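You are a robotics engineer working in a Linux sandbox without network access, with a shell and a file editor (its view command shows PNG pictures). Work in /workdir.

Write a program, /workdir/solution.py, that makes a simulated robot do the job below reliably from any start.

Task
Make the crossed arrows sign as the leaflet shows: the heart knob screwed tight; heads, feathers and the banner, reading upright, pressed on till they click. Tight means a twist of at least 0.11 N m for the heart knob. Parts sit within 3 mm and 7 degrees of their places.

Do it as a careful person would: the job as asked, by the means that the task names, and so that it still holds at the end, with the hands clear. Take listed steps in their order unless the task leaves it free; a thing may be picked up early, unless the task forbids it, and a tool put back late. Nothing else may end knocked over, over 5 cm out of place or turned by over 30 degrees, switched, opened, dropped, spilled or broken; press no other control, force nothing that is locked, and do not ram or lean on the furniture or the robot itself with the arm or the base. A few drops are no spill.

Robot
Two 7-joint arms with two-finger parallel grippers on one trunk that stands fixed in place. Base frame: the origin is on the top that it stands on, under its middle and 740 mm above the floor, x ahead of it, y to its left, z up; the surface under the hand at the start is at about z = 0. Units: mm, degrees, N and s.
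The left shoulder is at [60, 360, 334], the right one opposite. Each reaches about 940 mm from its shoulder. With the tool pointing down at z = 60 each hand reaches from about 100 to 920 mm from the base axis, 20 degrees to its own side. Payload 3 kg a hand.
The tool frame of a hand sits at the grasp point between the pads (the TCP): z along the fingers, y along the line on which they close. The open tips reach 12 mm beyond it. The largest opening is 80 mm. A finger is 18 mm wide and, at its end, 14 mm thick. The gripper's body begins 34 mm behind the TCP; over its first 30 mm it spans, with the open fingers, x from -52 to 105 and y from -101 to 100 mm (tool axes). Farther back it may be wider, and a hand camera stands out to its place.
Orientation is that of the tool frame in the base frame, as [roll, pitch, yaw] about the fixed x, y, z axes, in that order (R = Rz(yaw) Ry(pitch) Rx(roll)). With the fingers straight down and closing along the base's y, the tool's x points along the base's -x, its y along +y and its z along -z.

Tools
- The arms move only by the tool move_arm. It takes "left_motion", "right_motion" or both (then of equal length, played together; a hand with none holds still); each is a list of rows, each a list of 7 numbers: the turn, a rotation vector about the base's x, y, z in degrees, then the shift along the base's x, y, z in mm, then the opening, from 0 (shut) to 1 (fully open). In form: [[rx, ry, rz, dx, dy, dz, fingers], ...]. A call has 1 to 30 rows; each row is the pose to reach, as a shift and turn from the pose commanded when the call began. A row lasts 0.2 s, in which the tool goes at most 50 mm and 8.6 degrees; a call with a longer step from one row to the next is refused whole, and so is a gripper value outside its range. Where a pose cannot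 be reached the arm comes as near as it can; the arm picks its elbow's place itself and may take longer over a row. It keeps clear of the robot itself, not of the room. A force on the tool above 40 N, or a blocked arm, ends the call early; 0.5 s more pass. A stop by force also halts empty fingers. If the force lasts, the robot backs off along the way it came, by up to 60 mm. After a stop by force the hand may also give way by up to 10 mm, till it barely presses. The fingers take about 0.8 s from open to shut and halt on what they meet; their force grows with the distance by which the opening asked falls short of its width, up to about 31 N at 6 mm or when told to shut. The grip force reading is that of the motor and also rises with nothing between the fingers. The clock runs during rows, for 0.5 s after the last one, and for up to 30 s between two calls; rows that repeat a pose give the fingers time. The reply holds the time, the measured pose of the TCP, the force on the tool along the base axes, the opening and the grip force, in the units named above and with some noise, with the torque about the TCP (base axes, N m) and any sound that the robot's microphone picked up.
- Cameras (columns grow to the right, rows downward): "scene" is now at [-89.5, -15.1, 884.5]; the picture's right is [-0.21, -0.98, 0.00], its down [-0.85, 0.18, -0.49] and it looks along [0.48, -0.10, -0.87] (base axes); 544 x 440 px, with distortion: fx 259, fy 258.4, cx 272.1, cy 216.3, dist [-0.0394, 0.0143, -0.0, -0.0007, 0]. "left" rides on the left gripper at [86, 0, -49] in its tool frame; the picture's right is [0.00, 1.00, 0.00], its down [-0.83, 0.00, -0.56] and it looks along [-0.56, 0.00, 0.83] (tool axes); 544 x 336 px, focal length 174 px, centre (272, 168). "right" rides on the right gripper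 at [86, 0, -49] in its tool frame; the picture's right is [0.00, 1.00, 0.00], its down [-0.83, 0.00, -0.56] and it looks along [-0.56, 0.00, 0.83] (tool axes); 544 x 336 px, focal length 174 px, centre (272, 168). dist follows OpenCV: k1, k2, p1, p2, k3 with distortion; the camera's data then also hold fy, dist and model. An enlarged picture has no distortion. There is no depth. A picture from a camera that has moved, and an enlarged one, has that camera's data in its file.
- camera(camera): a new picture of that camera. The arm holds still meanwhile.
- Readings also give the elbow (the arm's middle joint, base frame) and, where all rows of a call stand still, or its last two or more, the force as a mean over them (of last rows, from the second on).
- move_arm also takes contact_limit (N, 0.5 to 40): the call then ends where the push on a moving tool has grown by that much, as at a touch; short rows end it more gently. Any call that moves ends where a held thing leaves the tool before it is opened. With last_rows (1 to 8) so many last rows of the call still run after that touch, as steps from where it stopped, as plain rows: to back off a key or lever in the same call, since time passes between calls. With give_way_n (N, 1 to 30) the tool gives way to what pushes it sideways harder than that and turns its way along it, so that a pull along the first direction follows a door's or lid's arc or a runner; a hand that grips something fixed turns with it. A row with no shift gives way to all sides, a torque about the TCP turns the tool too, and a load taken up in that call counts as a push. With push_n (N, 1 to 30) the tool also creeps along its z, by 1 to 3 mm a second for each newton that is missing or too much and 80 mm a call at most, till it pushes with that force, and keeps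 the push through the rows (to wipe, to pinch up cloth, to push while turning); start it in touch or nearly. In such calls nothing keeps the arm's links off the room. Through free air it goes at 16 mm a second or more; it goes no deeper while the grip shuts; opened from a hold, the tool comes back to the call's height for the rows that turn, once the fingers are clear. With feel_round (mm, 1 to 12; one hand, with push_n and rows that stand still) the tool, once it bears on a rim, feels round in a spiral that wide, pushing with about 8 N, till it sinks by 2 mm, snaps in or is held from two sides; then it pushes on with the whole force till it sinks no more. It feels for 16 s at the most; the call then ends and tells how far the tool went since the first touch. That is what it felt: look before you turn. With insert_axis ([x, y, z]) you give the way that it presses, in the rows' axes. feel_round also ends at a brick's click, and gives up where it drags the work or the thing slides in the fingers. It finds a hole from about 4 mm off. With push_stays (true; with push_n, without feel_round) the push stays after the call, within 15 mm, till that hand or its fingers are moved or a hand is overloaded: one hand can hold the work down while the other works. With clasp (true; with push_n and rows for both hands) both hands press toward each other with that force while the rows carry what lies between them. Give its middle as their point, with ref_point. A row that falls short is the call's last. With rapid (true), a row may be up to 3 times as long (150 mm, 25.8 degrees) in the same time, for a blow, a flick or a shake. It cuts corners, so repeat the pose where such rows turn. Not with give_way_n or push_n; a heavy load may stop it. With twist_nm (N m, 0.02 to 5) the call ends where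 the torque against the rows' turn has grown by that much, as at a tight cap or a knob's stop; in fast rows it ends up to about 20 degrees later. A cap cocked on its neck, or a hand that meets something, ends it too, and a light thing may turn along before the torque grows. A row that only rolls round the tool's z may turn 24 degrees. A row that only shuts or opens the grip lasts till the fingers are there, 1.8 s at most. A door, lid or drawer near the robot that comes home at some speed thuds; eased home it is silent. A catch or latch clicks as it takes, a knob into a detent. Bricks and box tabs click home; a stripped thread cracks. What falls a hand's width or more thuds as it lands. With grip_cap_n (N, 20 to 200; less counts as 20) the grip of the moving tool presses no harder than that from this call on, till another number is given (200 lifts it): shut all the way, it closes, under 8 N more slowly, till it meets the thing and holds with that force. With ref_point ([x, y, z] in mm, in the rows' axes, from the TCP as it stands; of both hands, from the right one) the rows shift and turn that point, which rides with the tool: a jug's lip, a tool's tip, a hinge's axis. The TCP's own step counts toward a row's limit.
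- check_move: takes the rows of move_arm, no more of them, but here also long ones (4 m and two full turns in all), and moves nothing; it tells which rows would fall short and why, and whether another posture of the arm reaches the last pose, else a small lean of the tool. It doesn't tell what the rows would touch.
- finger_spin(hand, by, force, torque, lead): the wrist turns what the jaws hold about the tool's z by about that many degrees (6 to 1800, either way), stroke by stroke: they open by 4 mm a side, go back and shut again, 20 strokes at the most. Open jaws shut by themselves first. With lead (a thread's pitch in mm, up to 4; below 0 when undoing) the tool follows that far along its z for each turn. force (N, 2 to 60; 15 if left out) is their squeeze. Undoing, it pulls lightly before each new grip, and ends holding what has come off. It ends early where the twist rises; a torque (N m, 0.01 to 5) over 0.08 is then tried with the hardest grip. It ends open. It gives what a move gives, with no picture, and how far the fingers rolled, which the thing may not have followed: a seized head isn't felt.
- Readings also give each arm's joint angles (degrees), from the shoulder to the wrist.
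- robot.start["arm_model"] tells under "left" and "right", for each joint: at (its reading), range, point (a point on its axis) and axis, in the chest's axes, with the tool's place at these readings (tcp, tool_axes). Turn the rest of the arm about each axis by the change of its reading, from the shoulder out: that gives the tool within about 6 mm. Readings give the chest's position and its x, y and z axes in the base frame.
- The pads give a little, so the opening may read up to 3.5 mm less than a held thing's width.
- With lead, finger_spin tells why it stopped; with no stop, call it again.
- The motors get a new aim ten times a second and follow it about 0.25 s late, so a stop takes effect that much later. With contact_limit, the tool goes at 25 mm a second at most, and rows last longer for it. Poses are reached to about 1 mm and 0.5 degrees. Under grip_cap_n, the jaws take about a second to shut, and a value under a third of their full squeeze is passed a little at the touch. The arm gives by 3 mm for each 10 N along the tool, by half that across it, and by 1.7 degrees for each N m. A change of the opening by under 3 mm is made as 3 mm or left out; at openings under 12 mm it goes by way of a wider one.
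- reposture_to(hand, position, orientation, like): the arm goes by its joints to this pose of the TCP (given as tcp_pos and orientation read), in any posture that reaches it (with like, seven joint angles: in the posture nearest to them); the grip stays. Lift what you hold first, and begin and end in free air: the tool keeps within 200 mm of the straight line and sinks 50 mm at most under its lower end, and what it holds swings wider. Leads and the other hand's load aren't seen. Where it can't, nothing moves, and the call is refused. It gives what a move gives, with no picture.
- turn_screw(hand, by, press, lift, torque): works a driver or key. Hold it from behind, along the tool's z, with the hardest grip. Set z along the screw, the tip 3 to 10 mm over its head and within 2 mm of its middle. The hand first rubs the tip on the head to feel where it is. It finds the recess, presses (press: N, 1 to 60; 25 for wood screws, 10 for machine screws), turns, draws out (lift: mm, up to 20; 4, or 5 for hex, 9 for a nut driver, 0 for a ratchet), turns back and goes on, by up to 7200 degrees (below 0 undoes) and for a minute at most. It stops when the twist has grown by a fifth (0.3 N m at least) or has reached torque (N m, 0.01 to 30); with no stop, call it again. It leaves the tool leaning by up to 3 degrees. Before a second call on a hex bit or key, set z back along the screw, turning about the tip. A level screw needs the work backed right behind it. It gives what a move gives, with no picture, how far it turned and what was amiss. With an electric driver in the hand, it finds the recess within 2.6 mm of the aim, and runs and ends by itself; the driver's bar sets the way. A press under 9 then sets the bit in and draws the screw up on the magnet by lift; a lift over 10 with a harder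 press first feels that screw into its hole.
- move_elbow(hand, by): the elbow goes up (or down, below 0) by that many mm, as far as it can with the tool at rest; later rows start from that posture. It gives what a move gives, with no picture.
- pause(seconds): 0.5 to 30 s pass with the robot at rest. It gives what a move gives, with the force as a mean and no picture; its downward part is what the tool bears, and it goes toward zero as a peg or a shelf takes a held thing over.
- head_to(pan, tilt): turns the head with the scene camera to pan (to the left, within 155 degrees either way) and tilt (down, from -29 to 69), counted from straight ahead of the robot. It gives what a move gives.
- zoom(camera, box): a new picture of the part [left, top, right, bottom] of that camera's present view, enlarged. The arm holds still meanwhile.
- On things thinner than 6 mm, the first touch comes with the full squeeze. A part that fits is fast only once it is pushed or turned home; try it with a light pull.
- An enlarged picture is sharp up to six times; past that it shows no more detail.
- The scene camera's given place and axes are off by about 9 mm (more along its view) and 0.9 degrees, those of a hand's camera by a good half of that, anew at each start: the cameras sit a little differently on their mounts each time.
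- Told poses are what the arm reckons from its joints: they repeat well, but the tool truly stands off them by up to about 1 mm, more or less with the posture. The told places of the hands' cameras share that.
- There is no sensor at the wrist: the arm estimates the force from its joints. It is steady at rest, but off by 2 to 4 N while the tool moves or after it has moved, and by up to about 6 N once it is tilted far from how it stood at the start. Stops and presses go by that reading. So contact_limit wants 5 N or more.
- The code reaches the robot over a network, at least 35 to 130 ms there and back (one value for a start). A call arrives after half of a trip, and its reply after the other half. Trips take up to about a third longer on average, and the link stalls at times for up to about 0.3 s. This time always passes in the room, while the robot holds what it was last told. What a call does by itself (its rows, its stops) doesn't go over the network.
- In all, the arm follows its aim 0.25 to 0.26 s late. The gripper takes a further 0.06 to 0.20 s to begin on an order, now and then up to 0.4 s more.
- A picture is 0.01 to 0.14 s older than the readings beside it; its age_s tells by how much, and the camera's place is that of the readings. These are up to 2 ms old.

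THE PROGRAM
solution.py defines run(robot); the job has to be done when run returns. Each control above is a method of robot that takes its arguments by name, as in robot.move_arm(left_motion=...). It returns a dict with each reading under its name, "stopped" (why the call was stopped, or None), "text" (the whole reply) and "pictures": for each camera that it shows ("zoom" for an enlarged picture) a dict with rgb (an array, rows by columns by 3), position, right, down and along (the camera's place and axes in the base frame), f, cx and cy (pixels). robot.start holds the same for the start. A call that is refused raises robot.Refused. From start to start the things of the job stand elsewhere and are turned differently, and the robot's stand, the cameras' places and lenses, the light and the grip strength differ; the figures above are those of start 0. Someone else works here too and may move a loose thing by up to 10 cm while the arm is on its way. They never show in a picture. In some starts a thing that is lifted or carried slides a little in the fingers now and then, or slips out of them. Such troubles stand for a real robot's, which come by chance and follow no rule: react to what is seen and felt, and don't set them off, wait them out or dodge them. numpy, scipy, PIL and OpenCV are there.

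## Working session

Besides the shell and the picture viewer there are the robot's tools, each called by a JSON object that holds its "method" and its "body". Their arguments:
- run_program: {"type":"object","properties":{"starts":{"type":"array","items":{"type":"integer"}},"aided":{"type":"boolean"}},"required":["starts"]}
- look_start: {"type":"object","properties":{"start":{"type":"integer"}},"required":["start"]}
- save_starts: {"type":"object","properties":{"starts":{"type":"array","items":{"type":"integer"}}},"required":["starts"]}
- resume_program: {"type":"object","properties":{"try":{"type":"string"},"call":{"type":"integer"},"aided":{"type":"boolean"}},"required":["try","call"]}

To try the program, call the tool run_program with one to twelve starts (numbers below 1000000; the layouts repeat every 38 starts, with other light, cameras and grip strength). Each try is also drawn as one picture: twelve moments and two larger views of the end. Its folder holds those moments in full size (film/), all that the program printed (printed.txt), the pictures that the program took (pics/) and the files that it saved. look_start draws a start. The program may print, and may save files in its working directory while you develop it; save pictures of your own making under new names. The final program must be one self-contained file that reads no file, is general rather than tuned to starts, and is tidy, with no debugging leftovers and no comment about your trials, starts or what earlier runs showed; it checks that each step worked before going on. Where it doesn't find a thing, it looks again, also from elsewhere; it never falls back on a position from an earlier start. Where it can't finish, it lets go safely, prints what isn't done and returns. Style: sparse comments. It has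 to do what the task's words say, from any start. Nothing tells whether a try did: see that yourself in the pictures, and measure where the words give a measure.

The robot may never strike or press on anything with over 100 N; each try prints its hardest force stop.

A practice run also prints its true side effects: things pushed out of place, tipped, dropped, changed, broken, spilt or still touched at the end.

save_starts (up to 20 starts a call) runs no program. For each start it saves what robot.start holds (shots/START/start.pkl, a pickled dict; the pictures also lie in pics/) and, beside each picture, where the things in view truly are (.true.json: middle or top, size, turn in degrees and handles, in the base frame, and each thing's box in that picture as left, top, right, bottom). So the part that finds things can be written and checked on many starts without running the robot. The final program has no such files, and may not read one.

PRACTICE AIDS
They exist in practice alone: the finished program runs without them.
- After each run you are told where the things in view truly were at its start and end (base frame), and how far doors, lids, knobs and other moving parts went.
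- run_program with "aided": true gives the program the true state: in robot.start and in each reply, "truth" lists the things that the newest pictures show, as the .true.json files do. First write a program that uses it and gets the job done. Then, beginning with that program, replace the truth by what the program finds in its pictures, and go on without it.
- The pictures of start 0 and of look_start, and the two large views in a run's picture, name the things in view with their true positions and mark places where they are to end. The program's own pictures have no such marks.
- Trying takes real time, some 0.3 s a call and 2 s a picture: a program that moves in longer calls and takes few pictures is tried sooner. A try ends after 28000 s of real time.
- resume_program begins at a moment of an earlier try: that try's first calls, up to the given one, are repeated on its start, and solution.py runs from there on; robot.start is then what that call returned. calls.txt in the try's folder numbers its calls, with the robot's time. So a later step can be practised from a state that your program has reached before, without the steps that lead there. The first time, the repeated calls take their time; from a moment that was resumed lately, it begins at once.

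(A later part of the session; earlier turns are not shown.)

```bash
cd /workdir; cat dev/src/f_drive.py
```

```text
GIVE = 0.3  # mm for each newton along the tool


def strides(a, b):
    """The largest change of a joint between each posture of a and each of b.

    The last joint counts little, and so do the first and third where they cancel out under an upright upper arm.
    """
    a, b = a[:, None], np.atleast_2d(b)
    change = np.abs(a - b)
    shoulder, net = change[..., [0, 2]].max(2), np.abs(a[..., 0] + a[..., 2] - b[:, 0] - b[:, 2])
    shoulder = net.clip(shoulder * np.minimum(1, 0.2 + (np.abs(a[..., 1]) + np.abs(b[:, 1])) / 15), shoulder)
    return np.maximum(shoulder, (change * (0, 1, 0, 1, 1, 1, 0.125)).max(2))


def between(A, B, share):
    T = A @ twist(untwist(inv(A) @ B) * share)
    T[:3, 3] = A[:3, 3] + share * (B[:3, 3] - A[:3, 3])
    return T


class Arm:
    """Moves one arm and takes its pictures. pose is where the hand is, aim where it was last told to be."""

    def __init__(self, robot, side, room, home):
        self.robot, self.side, self.home, self.other = robot, side, home, None
        self.chain = Chain(side, robot.start, room)
        self.base = self.chain.shoulder[:2]
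        self.mount, self.calibrated, self.handicap = np.eye(4), False, 2.0
        self.opening, self.clicks = 80.0, 0
        self.dice, self.refused = np.random.default_rng(0), np.zeros((0, 7))
        self.read(robot.start)
        self.aim, self.parked, self.table, self.lens = self.pose, self.joints, None, None

    def read(self, reply):
        self.pose = frame(*reply[self.side + '_tcp_pos'], *reply[self.side + '_orientation'][::-1])
        self.joints = np.array(reply[self.side + '_joint angles'], float)
        self.force = np.array(reply[self.side + '_wrist_force'], float)
        self.moment = np.array(reply[self.side + '_moment'], float)
        self.width = reply[self.side + '_width']

    def call(self, name, aim, **arguments):
        """Makes a call that is meant to end at aim; returns why it was stopped, if it was."""
        reply = getattr(self.robot, name)(**arguments)
        self.read(reply)
        self.other.read(reply)
        self.clicks += any(sound in str(reply.get('heard')) for sound in ('snap', 'click'))
        aim = at_height(aim, self.pose[2, 3])
        self.aim = raised(aim if max(apart(aim, self.pose)) < 1.3 else self.pose, -GIVE * self.force[2] * (self.force[2] > 6))
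        return reply['stopped']

    # Postures.

    def obstacle(self):
        """The other arm, which stays parked while this one works."""
        return np.vstack([self.other.chain.balls(self.other.parked)[0], self.other.chain.foot])

    def postures(self, T, near=None, stride=45):
        joints = self.chain.solve(T, min(9, stride / 5))
        joints = joints[(np.abs(joints[:, None] - self.refused).max(2) > 6).all(1)]
        if near is not None:
            joints = joints[(strides(joints, near) < stride).any(1)]
        cost = self.chain.strain(joints, self.obstacle()) if len(joints) else np.zeros(0)
        return joints[cost < np.inf], cost[cost < np.inf]

    def thread(self, poses, start=None, stride=42):
        """The easiest run of postures through the poses, and its cost; infinite if there is none."""
        layers, before, total = [], start, np.zeros(1)
        for T in poses:
            joints, strain = self.postures(T, before, stride)
            if not len(joints):
                return np.inf, None
            step = np.zeros((len(joints), 1)) if before is None else strides(joints, before) / stride
            sums = np.where(step < 1, total + step ** 2, np.inf)
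            layers.append((joints, sums.argmin(1)))
            before, total = joints, sums.min(1) + strain
        run, index = [], total.argmin()
        for joints, parents in layers[::-1]:
            run.insert(0, joints[index])
            index = parents[index]
        return total.min() / len(poses), run

    def ease(self, *poses):
        return self.thread(poses)[0]

    def above(self, T, dz):
        """The pose dz higher. Close to either arm's base it also lies further out, where the hand has room."""
        outward = min(T[:2, 3] - self.base, T[:2, 3] - self.other.base, key=norm)
        shift = max(0, 215 - norm(outward)) * np.clip((T[2, 3] + dz - 40) / 55, 0, 1)
        return frame(*unit(outward) * shift, dz) @ T

    def ascent(self, T, dz):
        return [self.above(T, step) for step in (28, 52) if step < dz - 10] + [self.above(T, dz)]

    def course(self, lift, last, start=None):
        """The easiest postures through the poses of lift, a level arc round the arm's base, and the last poses."""
        A, B = lift[-1], last[0]
        ends = np.array([A[:2, 3], B[:2, 3]]) - self.base
        radii, bearings = norm(ends, axis=1), np.degrees(np.arctan2(ends[:, 1], ends[:, 0]))
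        turn, best = heading(B @ inv(A)), (np.inf, None)
        for middle, spin in itertools.product((radii.mean(), 320, 420), (turn, turn - np.copysign(360, turn))):
            length = np.abs(radii - middle).sum() + np.radians(np.ptp(bearings)) * middle
            shares = np.linspace(0, 1, int(max(length / 35, abs(spin) / 15)) + 2)[1:-1]
            way = [frame(yaw=spin * t) @ A for t in shares]
            for T, t in zip(way, shares):
                radius = np.interp(t, (0, 0.35, 0.65, 1), (radii[0], middle, middle, radii[1]))
                T[:3, 3] = apply(frame(*self.base, yaw=np.interp(t, (0, 1), bearings)), (radius, 0, max(A[2, 3], B[2, 3])))
            cost, run = self.thread([*lift, *way, *last], start)
            best = min(best, (cost + len(way) / 25, run), key=first)
            if best[0] < 2:
                break
        return best

    # Straight moves of the tool.

    def rows(self, poses):
        turns = Rotation.from_matrix([T[:3, :3] @ self.aim[:3, :3].T for T in poses]).as_rotvec(degrees=True)
        for before, turn in zip(turns, turns[1:]):
            turn[:] = min(turn, turn - 360 * unit(turn), key=lambda option: norm(option - before))
        shifts = [T[:3, 3] - self.aim[:3, 3] for T in poses]
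        return {self.side + '_motion': np.c_[turns, shifts, np.full(len(poses), self.opening / 80)].tolist()}

    def steps(self, way, speed, spin):
        """Cuts a way into calls, each a list of poses that starts and ends gently."""
        way = [self.aim, *way]
        marks = np.cumsum([0] + [max(mm / speed, degrees / spin, 1e-6) for mm, degrees in map(apart, way, way[1:])])
        cuts, calls = np.linspace(0, marks[-1], int(marks[-1] // 20) + 2), []
        for a, b in zip(cuts, cuts[1:]):
            pace = np.r_[0.5, np.ones(int(b - a)), 0.5] if b - a > 1 else np.ones(1)
            index = np.interp(a + (b - a) * np.cumsum(pace) / pace.sum(), marks, np.arange(len(way)))
            calls.append([between(way[int(i)], way[int(i) + 1], i % 1) for i in index.clip(0, len(way) - 1 - 1e-9)])
        return calls

    def can_follow(self, *way):
        """Whether the arm can be left to pick its own postures along the way."""
        try:
            return self.joints[3] < 163 and 'would fall short' not in self.robot.check_move(**self.rows(way))['text']
        except self.robot.Refused:
            return False

    def glide(self, *way, speed=30.0, **options):
        """Follows straight lines through the poses, speed mm to a row; returns why it was stopped, if it was."""
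        if self.can_follow(*way):
            stops = (self.call('move_arm', poses[-1], **self.rows(poses), **options) for poses in self.steps(way, speed, 7))
            stopped = next(filter(None, stops), None)
            if "robot's body" not in str(stopped) and (stopped or max(apart(self.aim, way[-1])) < 3.5):
                return stopped
            way = way[-1:]
        return self.inch(way, min(3 * speed, 20), options.get('contact_limit', np.inf))

    def inch(self, way, size, contact_limit=np.inf):
        poses, force = sum(self.steps(way, size, size / 2), []), self.force[2]
        return self.follow(poses, 6 + 0.7 * size, lambda: self.force[2] - force > contact_limit)

    def follow(self, poses, stride, enough=bool, push=0.0):
        """Passes through the poses by short joint moves, in postures that the arm would not pick itself."""
        poses = list(poses)
        for _ in range(8):
            runs = (self.thread(poses, self.joints, stride * slack)[1] for slack in (1, 1.5, 2.2))
            try:
                for like in next(filter(None, runs), ()):
                    stopped = self.reposture(at_height(poses[0], self.pose[2, 3] - GIVE * push) if push else poses[0], like)
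                    if stopped or enough():
                        return stopped or 'touch'
                    poses.pop(0)
            except self.robot.Refused:
                continue
            break
        if poses:
            raise Trouble(f'the {self.side} arm cannot move that way')

    def go(self, *way, speed=30.0):
        """A move through free air that has to arrive."""
        stopped = self.glide(*way, speed=speed)
        if not stopped and max(apart(self.pose, way[-1])) > 1.3:
            stopped = self.glide(way[-1], speed=speed)
        if stopped or max(apart(self.pose, way[-1])) > 2:
            raise Trouble(f'the {self.side} hand did not arrive ({stopped or "out of reach"})')

    def rise(self, height, speed=30.0):
        """Lifts the hand; where the arm can't go straight up, it also moves outward or leans on the way."""
        start = self.aim
        outward = unit(np.r_[start[:2, 3] - self.base, 0])

        def way(mm, degrees):
            swerve = np.r_[outward * mm @ start[:3, :3], np.cross((0, 0, degrees), outward) @ start[:3, :3]]
            return [T @ twist(swerve * min(1, (T - start)[2, 3] / 50)) for T in self.ascent(start, height - start[2, 3])]

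        if start[2, 3] < height - 5:
            ways = [way(*swerve) for swerve in ((0, 0), (35, 0), (0, -10), (0, 10), (70, 0), (0, -20), (0, 20))]
            self.go(*next((way for way in ways if self.thread(way, self.joints, 30)[1]), ways[0]), speed=speed)

    def lower(self, goal, speed=1.0):
        """Creeps to the pose; returns how far above it the hand met something."""
        if self.glide(goal, speed=speed, contact_limit=8) and self.force[2] < 6:
            self.glide(goal, speed=speed, contact_limit=8)
        return self.pose[2, 3] - goal[2, 3]

    def push(self, force, seconds=2.0):
        """Bears down with this force; by small steps and only till a click where the arm has to be led."""
        if self.can_follow(raised(self.aim, -GIVE * force)):
            return self.call('move_arm', self.aim, **self.rows([self.aim] * int(5 * seconds)), push_n=force)
        clicks, poses = self.clicks, [raised(self.aim, -depth) for depth in np.arange(1.5, GIVE * force + 6, 1.5)]
        return self.follow(poses, 4, lambda: self.clicks > clicks or self.force[2] > force - 3)

    def unload(self):
        """Eases off a push, so that the hand stays where it is when it lets go."""
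        for _ in range(2):
            if self.force[2] > 6:
                self.glide(at_height(self.aim, self.pose[2, 3]), speed=2)

    def grip(self, opening):
        self.opening = float(np.clip(opening, 0, 80))
        self.call('move_arm', self.aim, **self.rows([self.aim] * 2))

    # Moves by the joints.

    def reposture(self, T, like):
        angles = Rotation.from_matrix(T[:3, :3]).as_euler('xyz', degrees=True)
        try:
            return self.call('reposture_to', T, hand=self.side, position=T[:3, 3].tolist(), orientation=angles.tolist(), like=like.tolist())
        except self.robot.Refused:
            self.refused = np.vstack([self.refused[-60:], like])
            raise

    def route(self, goal, margin):
        """Postures to pass through so that straight joint moves stay clear; None if none are found."""
        start, other = self.joints, self.obstacle()
        least = np.minimum((margin, 15, 115), np.min(self.chain.clearances(np.array([start, goal]), other), 1) - 2)

        def clear(a, b):
            joints = np.linspace(a, b, int(np.abs(b - a).max() / 4) + 3)
            return (self.chain.frames(joints)[:, 7, 2, 3].min() > 88
                    and (np.min(self.chain.clearances(joints, other), 1) > least).all())

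        if clear(start, goal):
            return [goal]
        for scatter, count in itertools.product((15, 30, 50), (1, 2)):
            middles = np.linspace(start, goal, count + 2)[1:-1]
            vias = (middles + self.dice.normal(0, scatter, (60, 1, 7))).clip(self.chain.low + 5, self.chain.high - 5)
            for via in sorted(vias, key=lambda via: norm(via - middles)):
                if all(map(clear, [start, *via], [*via, goal])):
                    return [*via, goal]
        return None

    def swing(self, goal, depth=3):
        """A straight joint move, in pieces along which the tool strays little."""
        path = self.chain.frames(np.linspace(self.joints, goal, 11))[:, 7]
        ends = path[[0, -1], :3, 3]
        stray = norm(path[:, :3, 3] - np.linspace(*ends, 11), axis=1).max()
        if depth and (stray > 150 or path[:, 2, 3].min() < ends[:, 2].min() - 35):
            self.swing((self.joints + goal) / 2, depth - 1)
            return self.swing(goal, depth - 1)
        stopped = self.reposture(path[-1], goal)
        if stopped:
            raise Trouble(f'the {self.side} arm was stopped ({stopped})')

    def travel(self, goal, like=None):
        """Takes the hand to a pose in free air by its joints, in an easy posture."""
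        self.rise(100)
        joints, cost = self.postures(goal)
        cost = cost + norm(joints - self.joints, axis=1) / 200 if like is None else norm(joints - like, axis=1) / 20 + cost / 4
        for margin in (10, 20, 35, 10, 20):
            if not np.isfinite(cost).any():
                break
            choice = joints[cost.argmin()]
            cost[norm(joints - choice, axis=1) < 1.2 * margin] = np.inf
            try:
                for posture in self.route(choice, margin) or ():
                    self.swing(posture)
            except self.robot.Refused:
                continue
            if max(apart(self.pose, goal)) < 5:
                return
        raise Trouble(f'the {self.side} arm found no way')

    def carry(self, *last):
        """Takes the load to the first of these poses, in a posture that suits the others; low and level if it can."""
        mm, degrees = apart(self.pose, last[0])
        if mm < 40 and degrees < 20 and self.can_follow(*last):
            return self.go(last[0])
        for _ in range(6):
            run = self.course([self.pose], last, self.joints)[1]
            if run is None:
                break
            run = run[1:len(run) - len(last) + 1]
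            try:
                while run:
                    count = next((n for n in range(min(len(run), 6), 1, -1) if self.keeps_level(run[n - 1])), 1)
                    self.swing_level(run[count - 1])
                    run = run[count:]
                return
            except self.robot.Refused:
                continue
        high = self.above(last[0], 55)
        run = self.thread([high, *last])[1]
        if run is None:
            raise Trouble(f'the {self.side} arm cannot bring its load there')
        self.rise(high[2, 3])
        self.travel(high, run[0])
        self.go(last[0])

    def keeps_level(self, goal):
        joints = np.linspace(self.joints, goal, 15)
        path = self.chain.frames(joints)[:, 7]
        sag = path[:, 2, 3] - path[[0, -1], 2, 3].min()
        clear = np.min(self.chain.clearances(joints, self.obstacle())) > 8
        return clear and -3 < sag.min() and sag.max() < 20 and np.ptp(path[:, 2, 2]) < 0.002

    def swing_level(self, goal, depth=3):
        if depth and np.abs(goal - self.joints).max() > 13 and not self.keeps_level(goal):
            middle = (self.joints + goal) / 2
            A, M, B = self.chain.frames([self.joints, middle, goal])[:, 7]
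            T = between(A, B, 0.5)
            joints = self.chain.solve(about(T, T[:2, 3], heading(M @ inv(T))), 1.5)
            joints = joints[np.abs(joints - middle).max(1) < 0.3 * np.abs(goal - self.joints).max()]
            if len(joints):
                self.swing_level(joints[norm(joints - middle, axis=1).argmin()], depth - 1)
                return self.swing_level(goal, depth - 1)
        self.swing(goal)

    def park(self):
        if max(apart(self.pose, self.home)) > 10:
            self.travel(self.home)
        self.parked = self.joints

    def picture(self, points=None):
        """The hand camera's whole picture, or the enlarged part of it that holds these points."""
        hand = (self.pose, self.width)
        if points is None:
            self.lens = View(self.robot.camera(camera=self.side)['pictures'][self.side], self.table, self.mount, hand)
            self.lens_offset, self.table = inv(self.pose) @ self.lens.told, self.lens.table
            if self.calibrated:
                self.chain.room.update(self.lens)
            return self.lens
        self.lens.told = self.pose @ self.lens_offset
        self.lens.place(self.mount)
        return View(enlarged(self.robot, self.side, self.lens, points), self.table, self.mount, hand)


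def enlarged(robot, camera, whole, points):
    pixels = whole.project(np.asarray(points, float)).clip(0, whole.size)
    low, high = pixels.min(0), pixels.max(0)
    half = whole.size / 2 * np.clip(((high - low + 8) / whole.size).max(), 1 / 6, 1)
    middle = ((low + high) / 2).clip(half, whole.size - half)
    corners = np.r_[np.floor(middle - half), np.ceil(middle + half)].clip(0, np.tile(whole.size, 2))
    return robot.zoom(camera=camera, box=[int(c) for c in corners])['pictures']['zoom']
```

```bash
cd /workdir; cat dev/src/a_geom.py dev/src/b_shapes.py dev/src/c_fit.py
```

```text
"""Assembles the crossed arrows sign. Units: mm, degrees, N. Poses are 4x4 matrices in the base frame."""
import itertools
from collections import Counter, namedtuple

import cv2
import numpy as np
from numpy.linalg import inv, norm
from scipy import ndimage, optimize
from scipy.spatial.transform import Rotation


class Trouble(Exception):
    """A step did not work out."""


Grip = namedtuple('Grip', 'pose width tilt mounts')


# ---------------------------------------------------------------- poses

def frame(x=0.0, y=0.0, z=0.0, yaw=0.0, pitch=0.0, roll=0.0):
    T = np.eye(4)
    T[:3, :3] = Rotation.from_euler('xyz', [roll, pitch, yaw], degrees=True).as_matrix()
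    T[:3, 3] = x, y, z
    return T


def tool(x=0.0, y=0.0, z=0.0, yaw=0.0, tilt=0.0):
    """Fingers down, the camera looking toward yaw; a positive tilt turns the camera downward."""
    return frame(x, y, z, yaw, tilt) @ np.diag([-1.0, 1.0, -1.0, 1.0])


def twist(d):
    T = np.eye(4)
    T[:3, :3] = Rotation.from_rotvec(d[3:], degrees=True).as_matrix()
    T[:3, 3] = d[:3]
    return T


def untwist(T):
    return np.r_[T[:3, 3], Rotation.from_matrix(T[:3, :3]).as_rotvec(degrees=True)]


def apply(T, points):
    return np.asarray(points, float) @ T[:3, :3].T + T[:3, 3]


def raised(T, dz):
    return frame(z=dz) @ T


def at_height(T, z):
    return raised(T, z - T[2, 3])


def about(T, axis, angle):
    return frame(*axis[:2], yaw=angle) @ frame(*-axis[:2]) @ T


def heading(T):
    return np.degrees(np.arctan2(T[1, 0], T[0, 0]))


def flat(T, z=0.0):
    return frame(*T[:2, 3], z, heading(T))


def levelled(T):
    return flat(T, T[2, 3])


def lean(T):
    return np.degrees(np.arccos(np.clip(T[2, 2], -1, 1)))


def wrap(angle):
    return (angle + 180) % 360 - 180


def apart(A, B):
    d = untwist(inv(A) @ B)
    return norm(d[:3]), norm(d[3:])


def first(option):
    return option[0]


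def unit(v):
    return v / np.maximum(norm(v, axis=-1, keepdims=True), 1e-9)


def arc(x, y, r, a0=0, a1=360, n=16):
    a = np.radians(np.linspace(a0, a1, n, endpoint=a1 - a0 < 360))
    return np.c_[x + r * np.cos(a), y + r * np.sin(a)]


def box(x0, x1, y0, y1):
    return np.array([(x0, y0), (x1, y0), (x1, y1), (x0, y1)], float)


def mirrored(half):
    return np.array(list(half) + [(x, -y) for x, y in half[::-1] if y], float)


# ---------------------------------------------------------------- shapes

class Shape:
    """Upright slabs with holes, tapered pegs and painted lines; gives edge samples and a solid test."""
    CELL = 0.4

    def __init__(self, slabs, holes=(), pegs=(), lines=(), step=1.5):
        self.slabs, self.holes, self.pegs, self.step = slabs, holes, pegs, step
        outline = np.vstack([poly for poly, _, _ in slabs])
        self.low, self.high = outline.min(0) - 2, outline.max(0) + 2
        self.radius = norm(outline, axis=1).max()
        size = np.ceil((self.high - self.low) / self.CELL).astype(int)
        self.top = np.full(size[::-1], -1.0, np.float32)
        self.bottom = np.full(size[::-1], 99.0, np.float32)
        for poly, z0, z1 in slabs:
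            mask = np.zeros(size[::-1], np.uint8)
            cv2.fillPoly(mask, [np.int32(((poly - self.low) / self.CELL - 0.5) * 16)], 1, shift=4)
            self.top[mask > 0] = np.maximum(self.top[mask > 0], z1)
            self.bottom[mask > 0] = np.minimum(self.bottom[mask > 0], z0)
        y, x = (np.indices(self.top.shape) + 0.5) * self.CELL + self.low[::-1, None, None]
        for px, py, _, z1, r, tip, taper in pegs:
            d = np.hypot(x - px, y - py)
            self.top = np.where(d < r + 0.2, z1 - taper * np.clip((d - tip) / (r - tip), 0, 1), self.top)
        self.top, self.bottom = ndimage.minimum_filter(self.top, 3), ndimage.maximum_filter(self.bottom, 3)
        self.height = float(self.top.max())
        segments = []
        for poly, z0, z1 in slabs:
            for a, b, c in zip(np.roll(poly, 1, 0), poly, np.roll(poly, -1, 0)):
                segments += [((*b, z), (*c, z)) for z in (z0, z1)]
                if unit(b - a) @ unit(c - b) < 0.6:
                    segments.append(((*b, z0), (*b, z1)))
        rings = list(holes)
        for px, py, z0, z1, r, tip, _ in pegs:
            rings += [(px, py, z0, r), (px, py, z1, tip)]
        self.points, self.tangents = self.sample([*segments, *lines])
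        self.slab_edges = len(self.sample(segments)[0])
        for px, py, z, r in rings:
            ring = np.c_[arc(0, 0, 1, n=int(6 + 5 * r)), np.zeros(int(6 + 5 * r))]
            self.points = np.vstack([self.points, ring * r + (px, py, z)])
            self.tangents = np.vstack([self.tangents, np.cross([0, 0, 1], ring)])
        self.corners = np.vstack([np.c_[poly, np.full(len(poly), z)] for poly, *zs in slabs for z in zs])

    def sample(self, segments, step=None):
        points, tangents = [], []
        for a, b in np.array(segments, float):
            n = max(1, round(norm(b - a) / (step or self.step)))
            points.append(a + np.outer((np.arange(n) + 0.5) / n, b - a))
            tangents.append(np.tile(unit(b - a), (n, 1)))
        return np.vstack(points), np.vstack(tangents)

    def edges(self, eye):
        """Edge samples as seen from eye (own frame), with the flanks of the pegs."""
        flanks = []
        for px, py, z0, z1, r, tip, taper in self.pegs:
            toward = np.r_[eye[:2] - (px, py), 0]
            if norm(toward) > 0.4 * abs(eye[2] - z1):
                for side in np.outer([1, -1], np.cross([0, 0, 1], unit(toward))):
                    flanks.append((side * r + (px, py, z0), side * r + (px, py, z1 - taper)))
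        if not flanks:
            return self.points, self.tangents
        points, tangents = self.sample(flanks, 0.8)
        return np.vstack([self.points, points]), np.vstack([self.tangents, tangents])

    def cells(self, points):
        cell = np.floor((points[..., :2] - self.low) / self.CELL).astype(int)
        return cell[..., 1].clip(0, self.top.shape[0] - 1), cell[..., 0].clip(0, self.top.shape[1] - 1)

    def height_at(self, points):
        return self.top[self.cells(points)]

    def surface(self, cell):
        points = lattice(self.low, self.high, cell).reshape(-1, 3)
        points[:, 2] = self.height_at(points)
        return points[points[:, 2] > 0]

    def contains(self, points):
        cells = self.cells(points)
        return (points[..., 2] < self.top[cells] - 0.25) & (points[..., 2] > self.bottom[cells] + 0.25)


def feather_outline():
    notches = [(x - 10.5 * k, y) for k in range(5) for x, y in ((19.3, 22), (20.9, 18.3), (17.5, 18.3), (13.5, 22))]
    return mirrored([(38, 8), (24, 22), *notches, (-38, 22), (-24, 0)])


def heart_outline(x=11.57, y=7.43, r=13.43, tip=-24.08):
    start = np.degrees(np.arctan2(tip - y, -x) + np.arccos(r / np.hypot(x, y - tip)))
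    lobe = arc(x, y, r, start, np.degrees(np.arccos(-x / r)), 24)
    return np.vstack([[(0, tip)], lobe, lobe[-2::-1] * (-1, 1)])


def shaft_shape(lap_low, lap_high):
    slabs = [(box(-100, -8.45, -7.9, 7.9), 0, 14), (box(8.45, 100, -7.9, 7.9), 0, 14), (box(-8.45, 8.45, -7.9, 7.9), lap_low, lap_high)]
    stripes = [((x, -8, 14), (x, 8, 14)) for x in (-43.9, -40.25, -36.9, -33.25)]
    pegs = [(x, 0, 14, 23.2, 2.5, 1, 2.5) for x in (-92, -62, 78, 91)]
    return Shape(slabs, [(0, 0, lap_high, 3.55)], pegs, stripes)


def sign_shape():
    guides = apply(frame(yaw=45), [(x, y, 0) for x in (-36, 36) for y in (-11.6, 11.6)])
    pegs = [(x, y, 18, 27, 3, 1.2, 2.5) for x, y, _ in guides]
    pegs += [(x, -92, 18, 27, 2.5, 1, 2.5) for x in (-30, 30)] + [(0, 0, 18, 41, 3, 2.25, 1)]
    planks = [((-w, y + d, 18), (w, y + d, 18))
              for y, w in ((-70.5, 92), (-23.5, 112), (23.5, 112), (70.5, 92)) for d in (-0.66, 0.66)]
    return Shape([(arc(0, 0, 120, n=180), 0, 15.6), (arc(0, 0, 118.7, n=180), 15.6, 18)], (), pegs, planks, 4)


SIGN = sign_shape()
SHAFTS = shaft_shape(0, 7), shaft_shape(7, 14)
HEAD = Shape([(mirrored([(29, 0), (-15, 22), (-29, 22), (-25, 0)]), 0, 10)], [(x, 0, 10, 3.1) for x in (-17.5, -4.5)])
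FEATHER = Shape([(feather_outline(), 0, 10)], [(x, 0, 10, 3.1) for x in (-7, 23)])
BANNER = Shape([(mirrored([(36.3, 0), (40, 14), (-40, 14), (-36.3, 0)]), 0, 10)], [(x, 0, 10, 3.1) for x in (-30, 30)])
KNOB = Shape([(heart_outline(), 12, 26), (arc(0, 0, 12, n=40), 0, 12)])


# ---------------------------------------------------------------- pictures

class View:
    """An undistorted picture with its camera; hand holds the tool's pose and opening, for hiding fingers."""

    def __init__(self, picture, table=None, mount=np.eye(4), hand=None):
        self.rgb, self.f, self.hand = np.asarray(picture['rgb'], np.float32), picture['f'], hand
        self.centre = np.array([picture['cx'], picture['cy']]) - 0.5
        self.size = np.array(self.rgb.shape[1::-1])
        if 'dist' in picture:
            K = np.array([[self.f, 0, self.centre[0]], [0, picture['fy'], self.centre[1]], [0, 0, 1]])
            plain = K.copy()
            plain[1, 1] = self.f
            self.rgb = cv2.undistort(self.rgb, K, np.asarray(picture['dist'], float), None, plain)
        self.told = np.eye(4)
        self.told[:3, :3] = Rotation.from_matrix(np.c_[picture['right'], picture['down'], picture['along']]).as_matrix()
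        self.told[:3, 3] = picture['position']
        self.table, self.materials = table_tone(self) if table is None else table, None
        self.place(mount)

    def place(self, mount):
        self.pose = self.told @ mount
        self.eye = self.pose[:3, 3]

    def depth(self, points):
        return (points - self.eye) @ self.pose[:3, 2]

    def project(self, points):
        local = (points - self.eye) @ self.pose[:3, :3]
        return self.centre + self.f * local[..., :2] / np.maximum(local[..., 2:], 1)

    def shows(self, pixels, margin=1):
        return ((pixels >= margin) & (pixels <= self.size - 1 - margin)).all(-1)

    def behind_fingers(self, points):
        if self.hand is None:
            return np.zeros(points.shape[:-1], bool)
        to_tool, half = inv(self.hand[0]), self.hand[1] / 2
        eye = apply(to_tool, self.eye)
        ray = apply(to_tool, points) - eye
        hidden = ray[..., 2] < 0.2 * -ray[..., 0]
        for x in (11, 0, -11):
            t = (x - eye[0]) / np.minimum(ray[..., 0], -1e-6)
            y, z = np.abs(eye[1] + t * ray[..., 1]), eye[2] + t * ray[..., 2]
            back = np.maximum(0, -z)
            hidden |= (t < 1) & (z < 13.5) & (y > half - 1.5 + 0.5 * np.maximum(0, back - 14)) & (y < half + 18 + back)
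        return hidden

    def hidden(self, points, things):
        hidden = self.behind_fingers(points)
        for shape, T in things:
            start, eye = apply(inv(T), points), apply(inv(T), self.eye)
            ray = unit(eye - start)
            ray[np.abs(ray) < 1e-6] = 1e-6
            spans = (np.array([[*shape.low, 0], [*shape.high, shape.height]])[:, None] - start) / ray
            near, far = np.maximum(spans.min(0).max(1), 0.6), spans.max(0).min(1)
            steps = near[:, None] + (far - near)[:, None] * np.linspace(0, 1, 28) ** 1.5
            hidden |= (far > near) & shape.contains(start[:, None] + steps[..., None] * ray[:, None]).any(1)
        return hidden


def edge_peaks(view, pixels, normals, span, keep=5):
    """The strongest colour steps along each normal: offsets in pixels, and strengths from 0 to 1."""
    stride = max(0.5, span / 24)
    offsets = np.arange(-np.ceil(span / stride) - 2, np.ceil(span / stride) + 3) * stride
    image = cv2.GaussianBlur(view.rgb, (0, 0), max(0.7, stride))
    profile = 0
    for side in (-2, 0, 2):
        at = (pixels + side * stride * normals[:, ::-1] * (1, -1))[:, None] + offsets[:, None] * normals[:, None]
        profile = profile + cv2.remap(image, at.astype(np.float32), None, cv2.INTER_CUBIC, borderMode=cv2.BORDER_REPLICATE) / 3
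    step = norm(profile[:, 2:] - profile[:, :-2], axis=2) / (profile[:, 1:-1].mean(2) + 40)
    a, b, c = step[:, :-2], step[:, 1:-1], step[:, 2:]
    where = offsets[2:-2] + stride * 0.5 * ((a - c) / np.minimum(a - 2 * b + c, -1e-9)).clip(-1, 1)
    floor = 2.5 * np.percentile(step, 15)
    strength = np.where((b >= a) & (b > c), np.maximum(b - floor, 0), 0)
    best = np.argsort(-strength, 1)[:, :keep]
    strength = np.take_along_axis(strength, best, 1)
    return np.take_along_axis(where, best, 1), strength / (strength + 0.05)


def measure_edges(shape, T, views, others, reach):
    """Per visible edge sample: how it shifts with the pose, the steps near it and a pixel's size (all in mm).

    Also whether it is sure to show, which a crease between two faces of one colour is not.
    """
    found = []
    for view in views:
        local, tangents = shape.edges(apply(inv(T), view.eye))
        points = apply(T, local)
        pixels = view.project(points)
        along = view.project(apply(T, local + 0.1 * tangents)) - pixels
        pixel = np.maximum(view.depth(points), 1) / view.f
        use = view.shows(pixels, 3) & (norm(along, axis=1) * pixel > 0.025)
        use[use] = ~view.hidden(points[use], [(shape, T), *others])
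        if use.sum() < 5:
            continue
        ray = points[use] - view.eye
        aside = unit(np.cross(ray, tangents[use] @ T[:3, :3].T)) * np.maximum(0.7, pixel[use, None])
        behind = [view.hidden(view.eye + 1.5 * (ray + side * aside), [(shape, T)]) for side in (1, -1)]
        sure = (np.flatnonzero(use) >= shape.slab_edges) | ~(behind[0] & behind[1])
        local, pixels, pixel = local[use], pixels[use], pixel[use]
        normals = unit(along[use])[:, ::-1] * (1, -1)
        slopes = [((view.project(apply(T @ twist(d), local)) - pixels) * normals).sum(1) * pixel * 100 for d in np.eye(6) / 100]
        where, strength = edge_peaks(view, pixels, normals, max(3, reach / np.median(pixel)))
        found.append((np.transpose(slopes), where * pixel[:, None], strength, pixel, sure))
    if not found:
        return None
    return [np.concatenate(column) for column in zip(*found)]


def fit(shape, T, views, spread, others=(), reach=5.0):
    """Moves the shape onto the pictures' edges. spread: the doubt per axis of the first guess (0 fixes it).

    Returns the pose and the share of visible edges that the pictures bear out, in the worse of two directions.
    """
    spread = np.array(spread, float)
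    free, guess, score = spread > 0, T, 0.0
    for turn, span in enumerate(s for s in (reach, 3.0, 1.5, 0.8) if s <= reach):
        edges = measure_edges(shape, T, views, others, 1.5 * span)
        if edges is None:
            return guess, 0.0
        slopes, where, strength, pixel, sure = edges
        bearing, slopes, so_far = slopes[:, :2] ** 2 * sure[:, None], slopes[:, free], untwist(inv(guess) @ T)[free]
        d, widths = np.zeros(free.sum()), np.geomspace(span / 2, span / 5, 6)
        if turn == 0 and reach >= 3:
            grid = np.linspace(-span, span, 11)
            trials = np.zeros((11 ** 3, 6))
            trials[:, [0, 1, 5]] = np.array(list(itertools.product(grid, repeat=3))) * (1, 1, 57 / shape.radius)
            trials, thin = trials[:, free], slice(None, None, max(1, len(where) // 250))
            miss = ((trials @ slopes[thin].T)[..., None] - where[thin]) / (span / 5 + pixel[thin, None] / 2)
            d = trials[(strength[thin] * np.exp(-miss ** 2 / 2)).max(2).sum(1).argmax()]
            widths = np.geomspace(span / 4, span / 6, 6)
        for width in widths:
            miss = (where - (slopes @ d)[:, None]) / np.maximum(width, 0.6 * pixel)[:, None]
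            odds = strength * np.exp(-miss ** 2 / 2)
            aim = (odds * where).sum(1) / (odds.sum(1) + 1e-9)
            weight = odds.sum(1) / (odds.sum(1) + 0.15) / (0.3 ** 2 + pixel ** 2)
            prior = spread[free] ** -2.0
            d = np.linalg.solve(slopes.T * weight @ slopes + np.diag(prior), slopes.T * weight @ aim - prior * so_far)
        move = np.zeros(6)
        move[free] = d
        T = T @ twist(move)
        near = np.abs(where - (slopes @ d)[:, None]) < np.maximum(0.55, 1.1 * pixel)[:, None]
        score = (((strength > 0.15) & near).any(1) @ bearing / np.maximum(bearing.sum(0), 12)).min()
    return T, score
```

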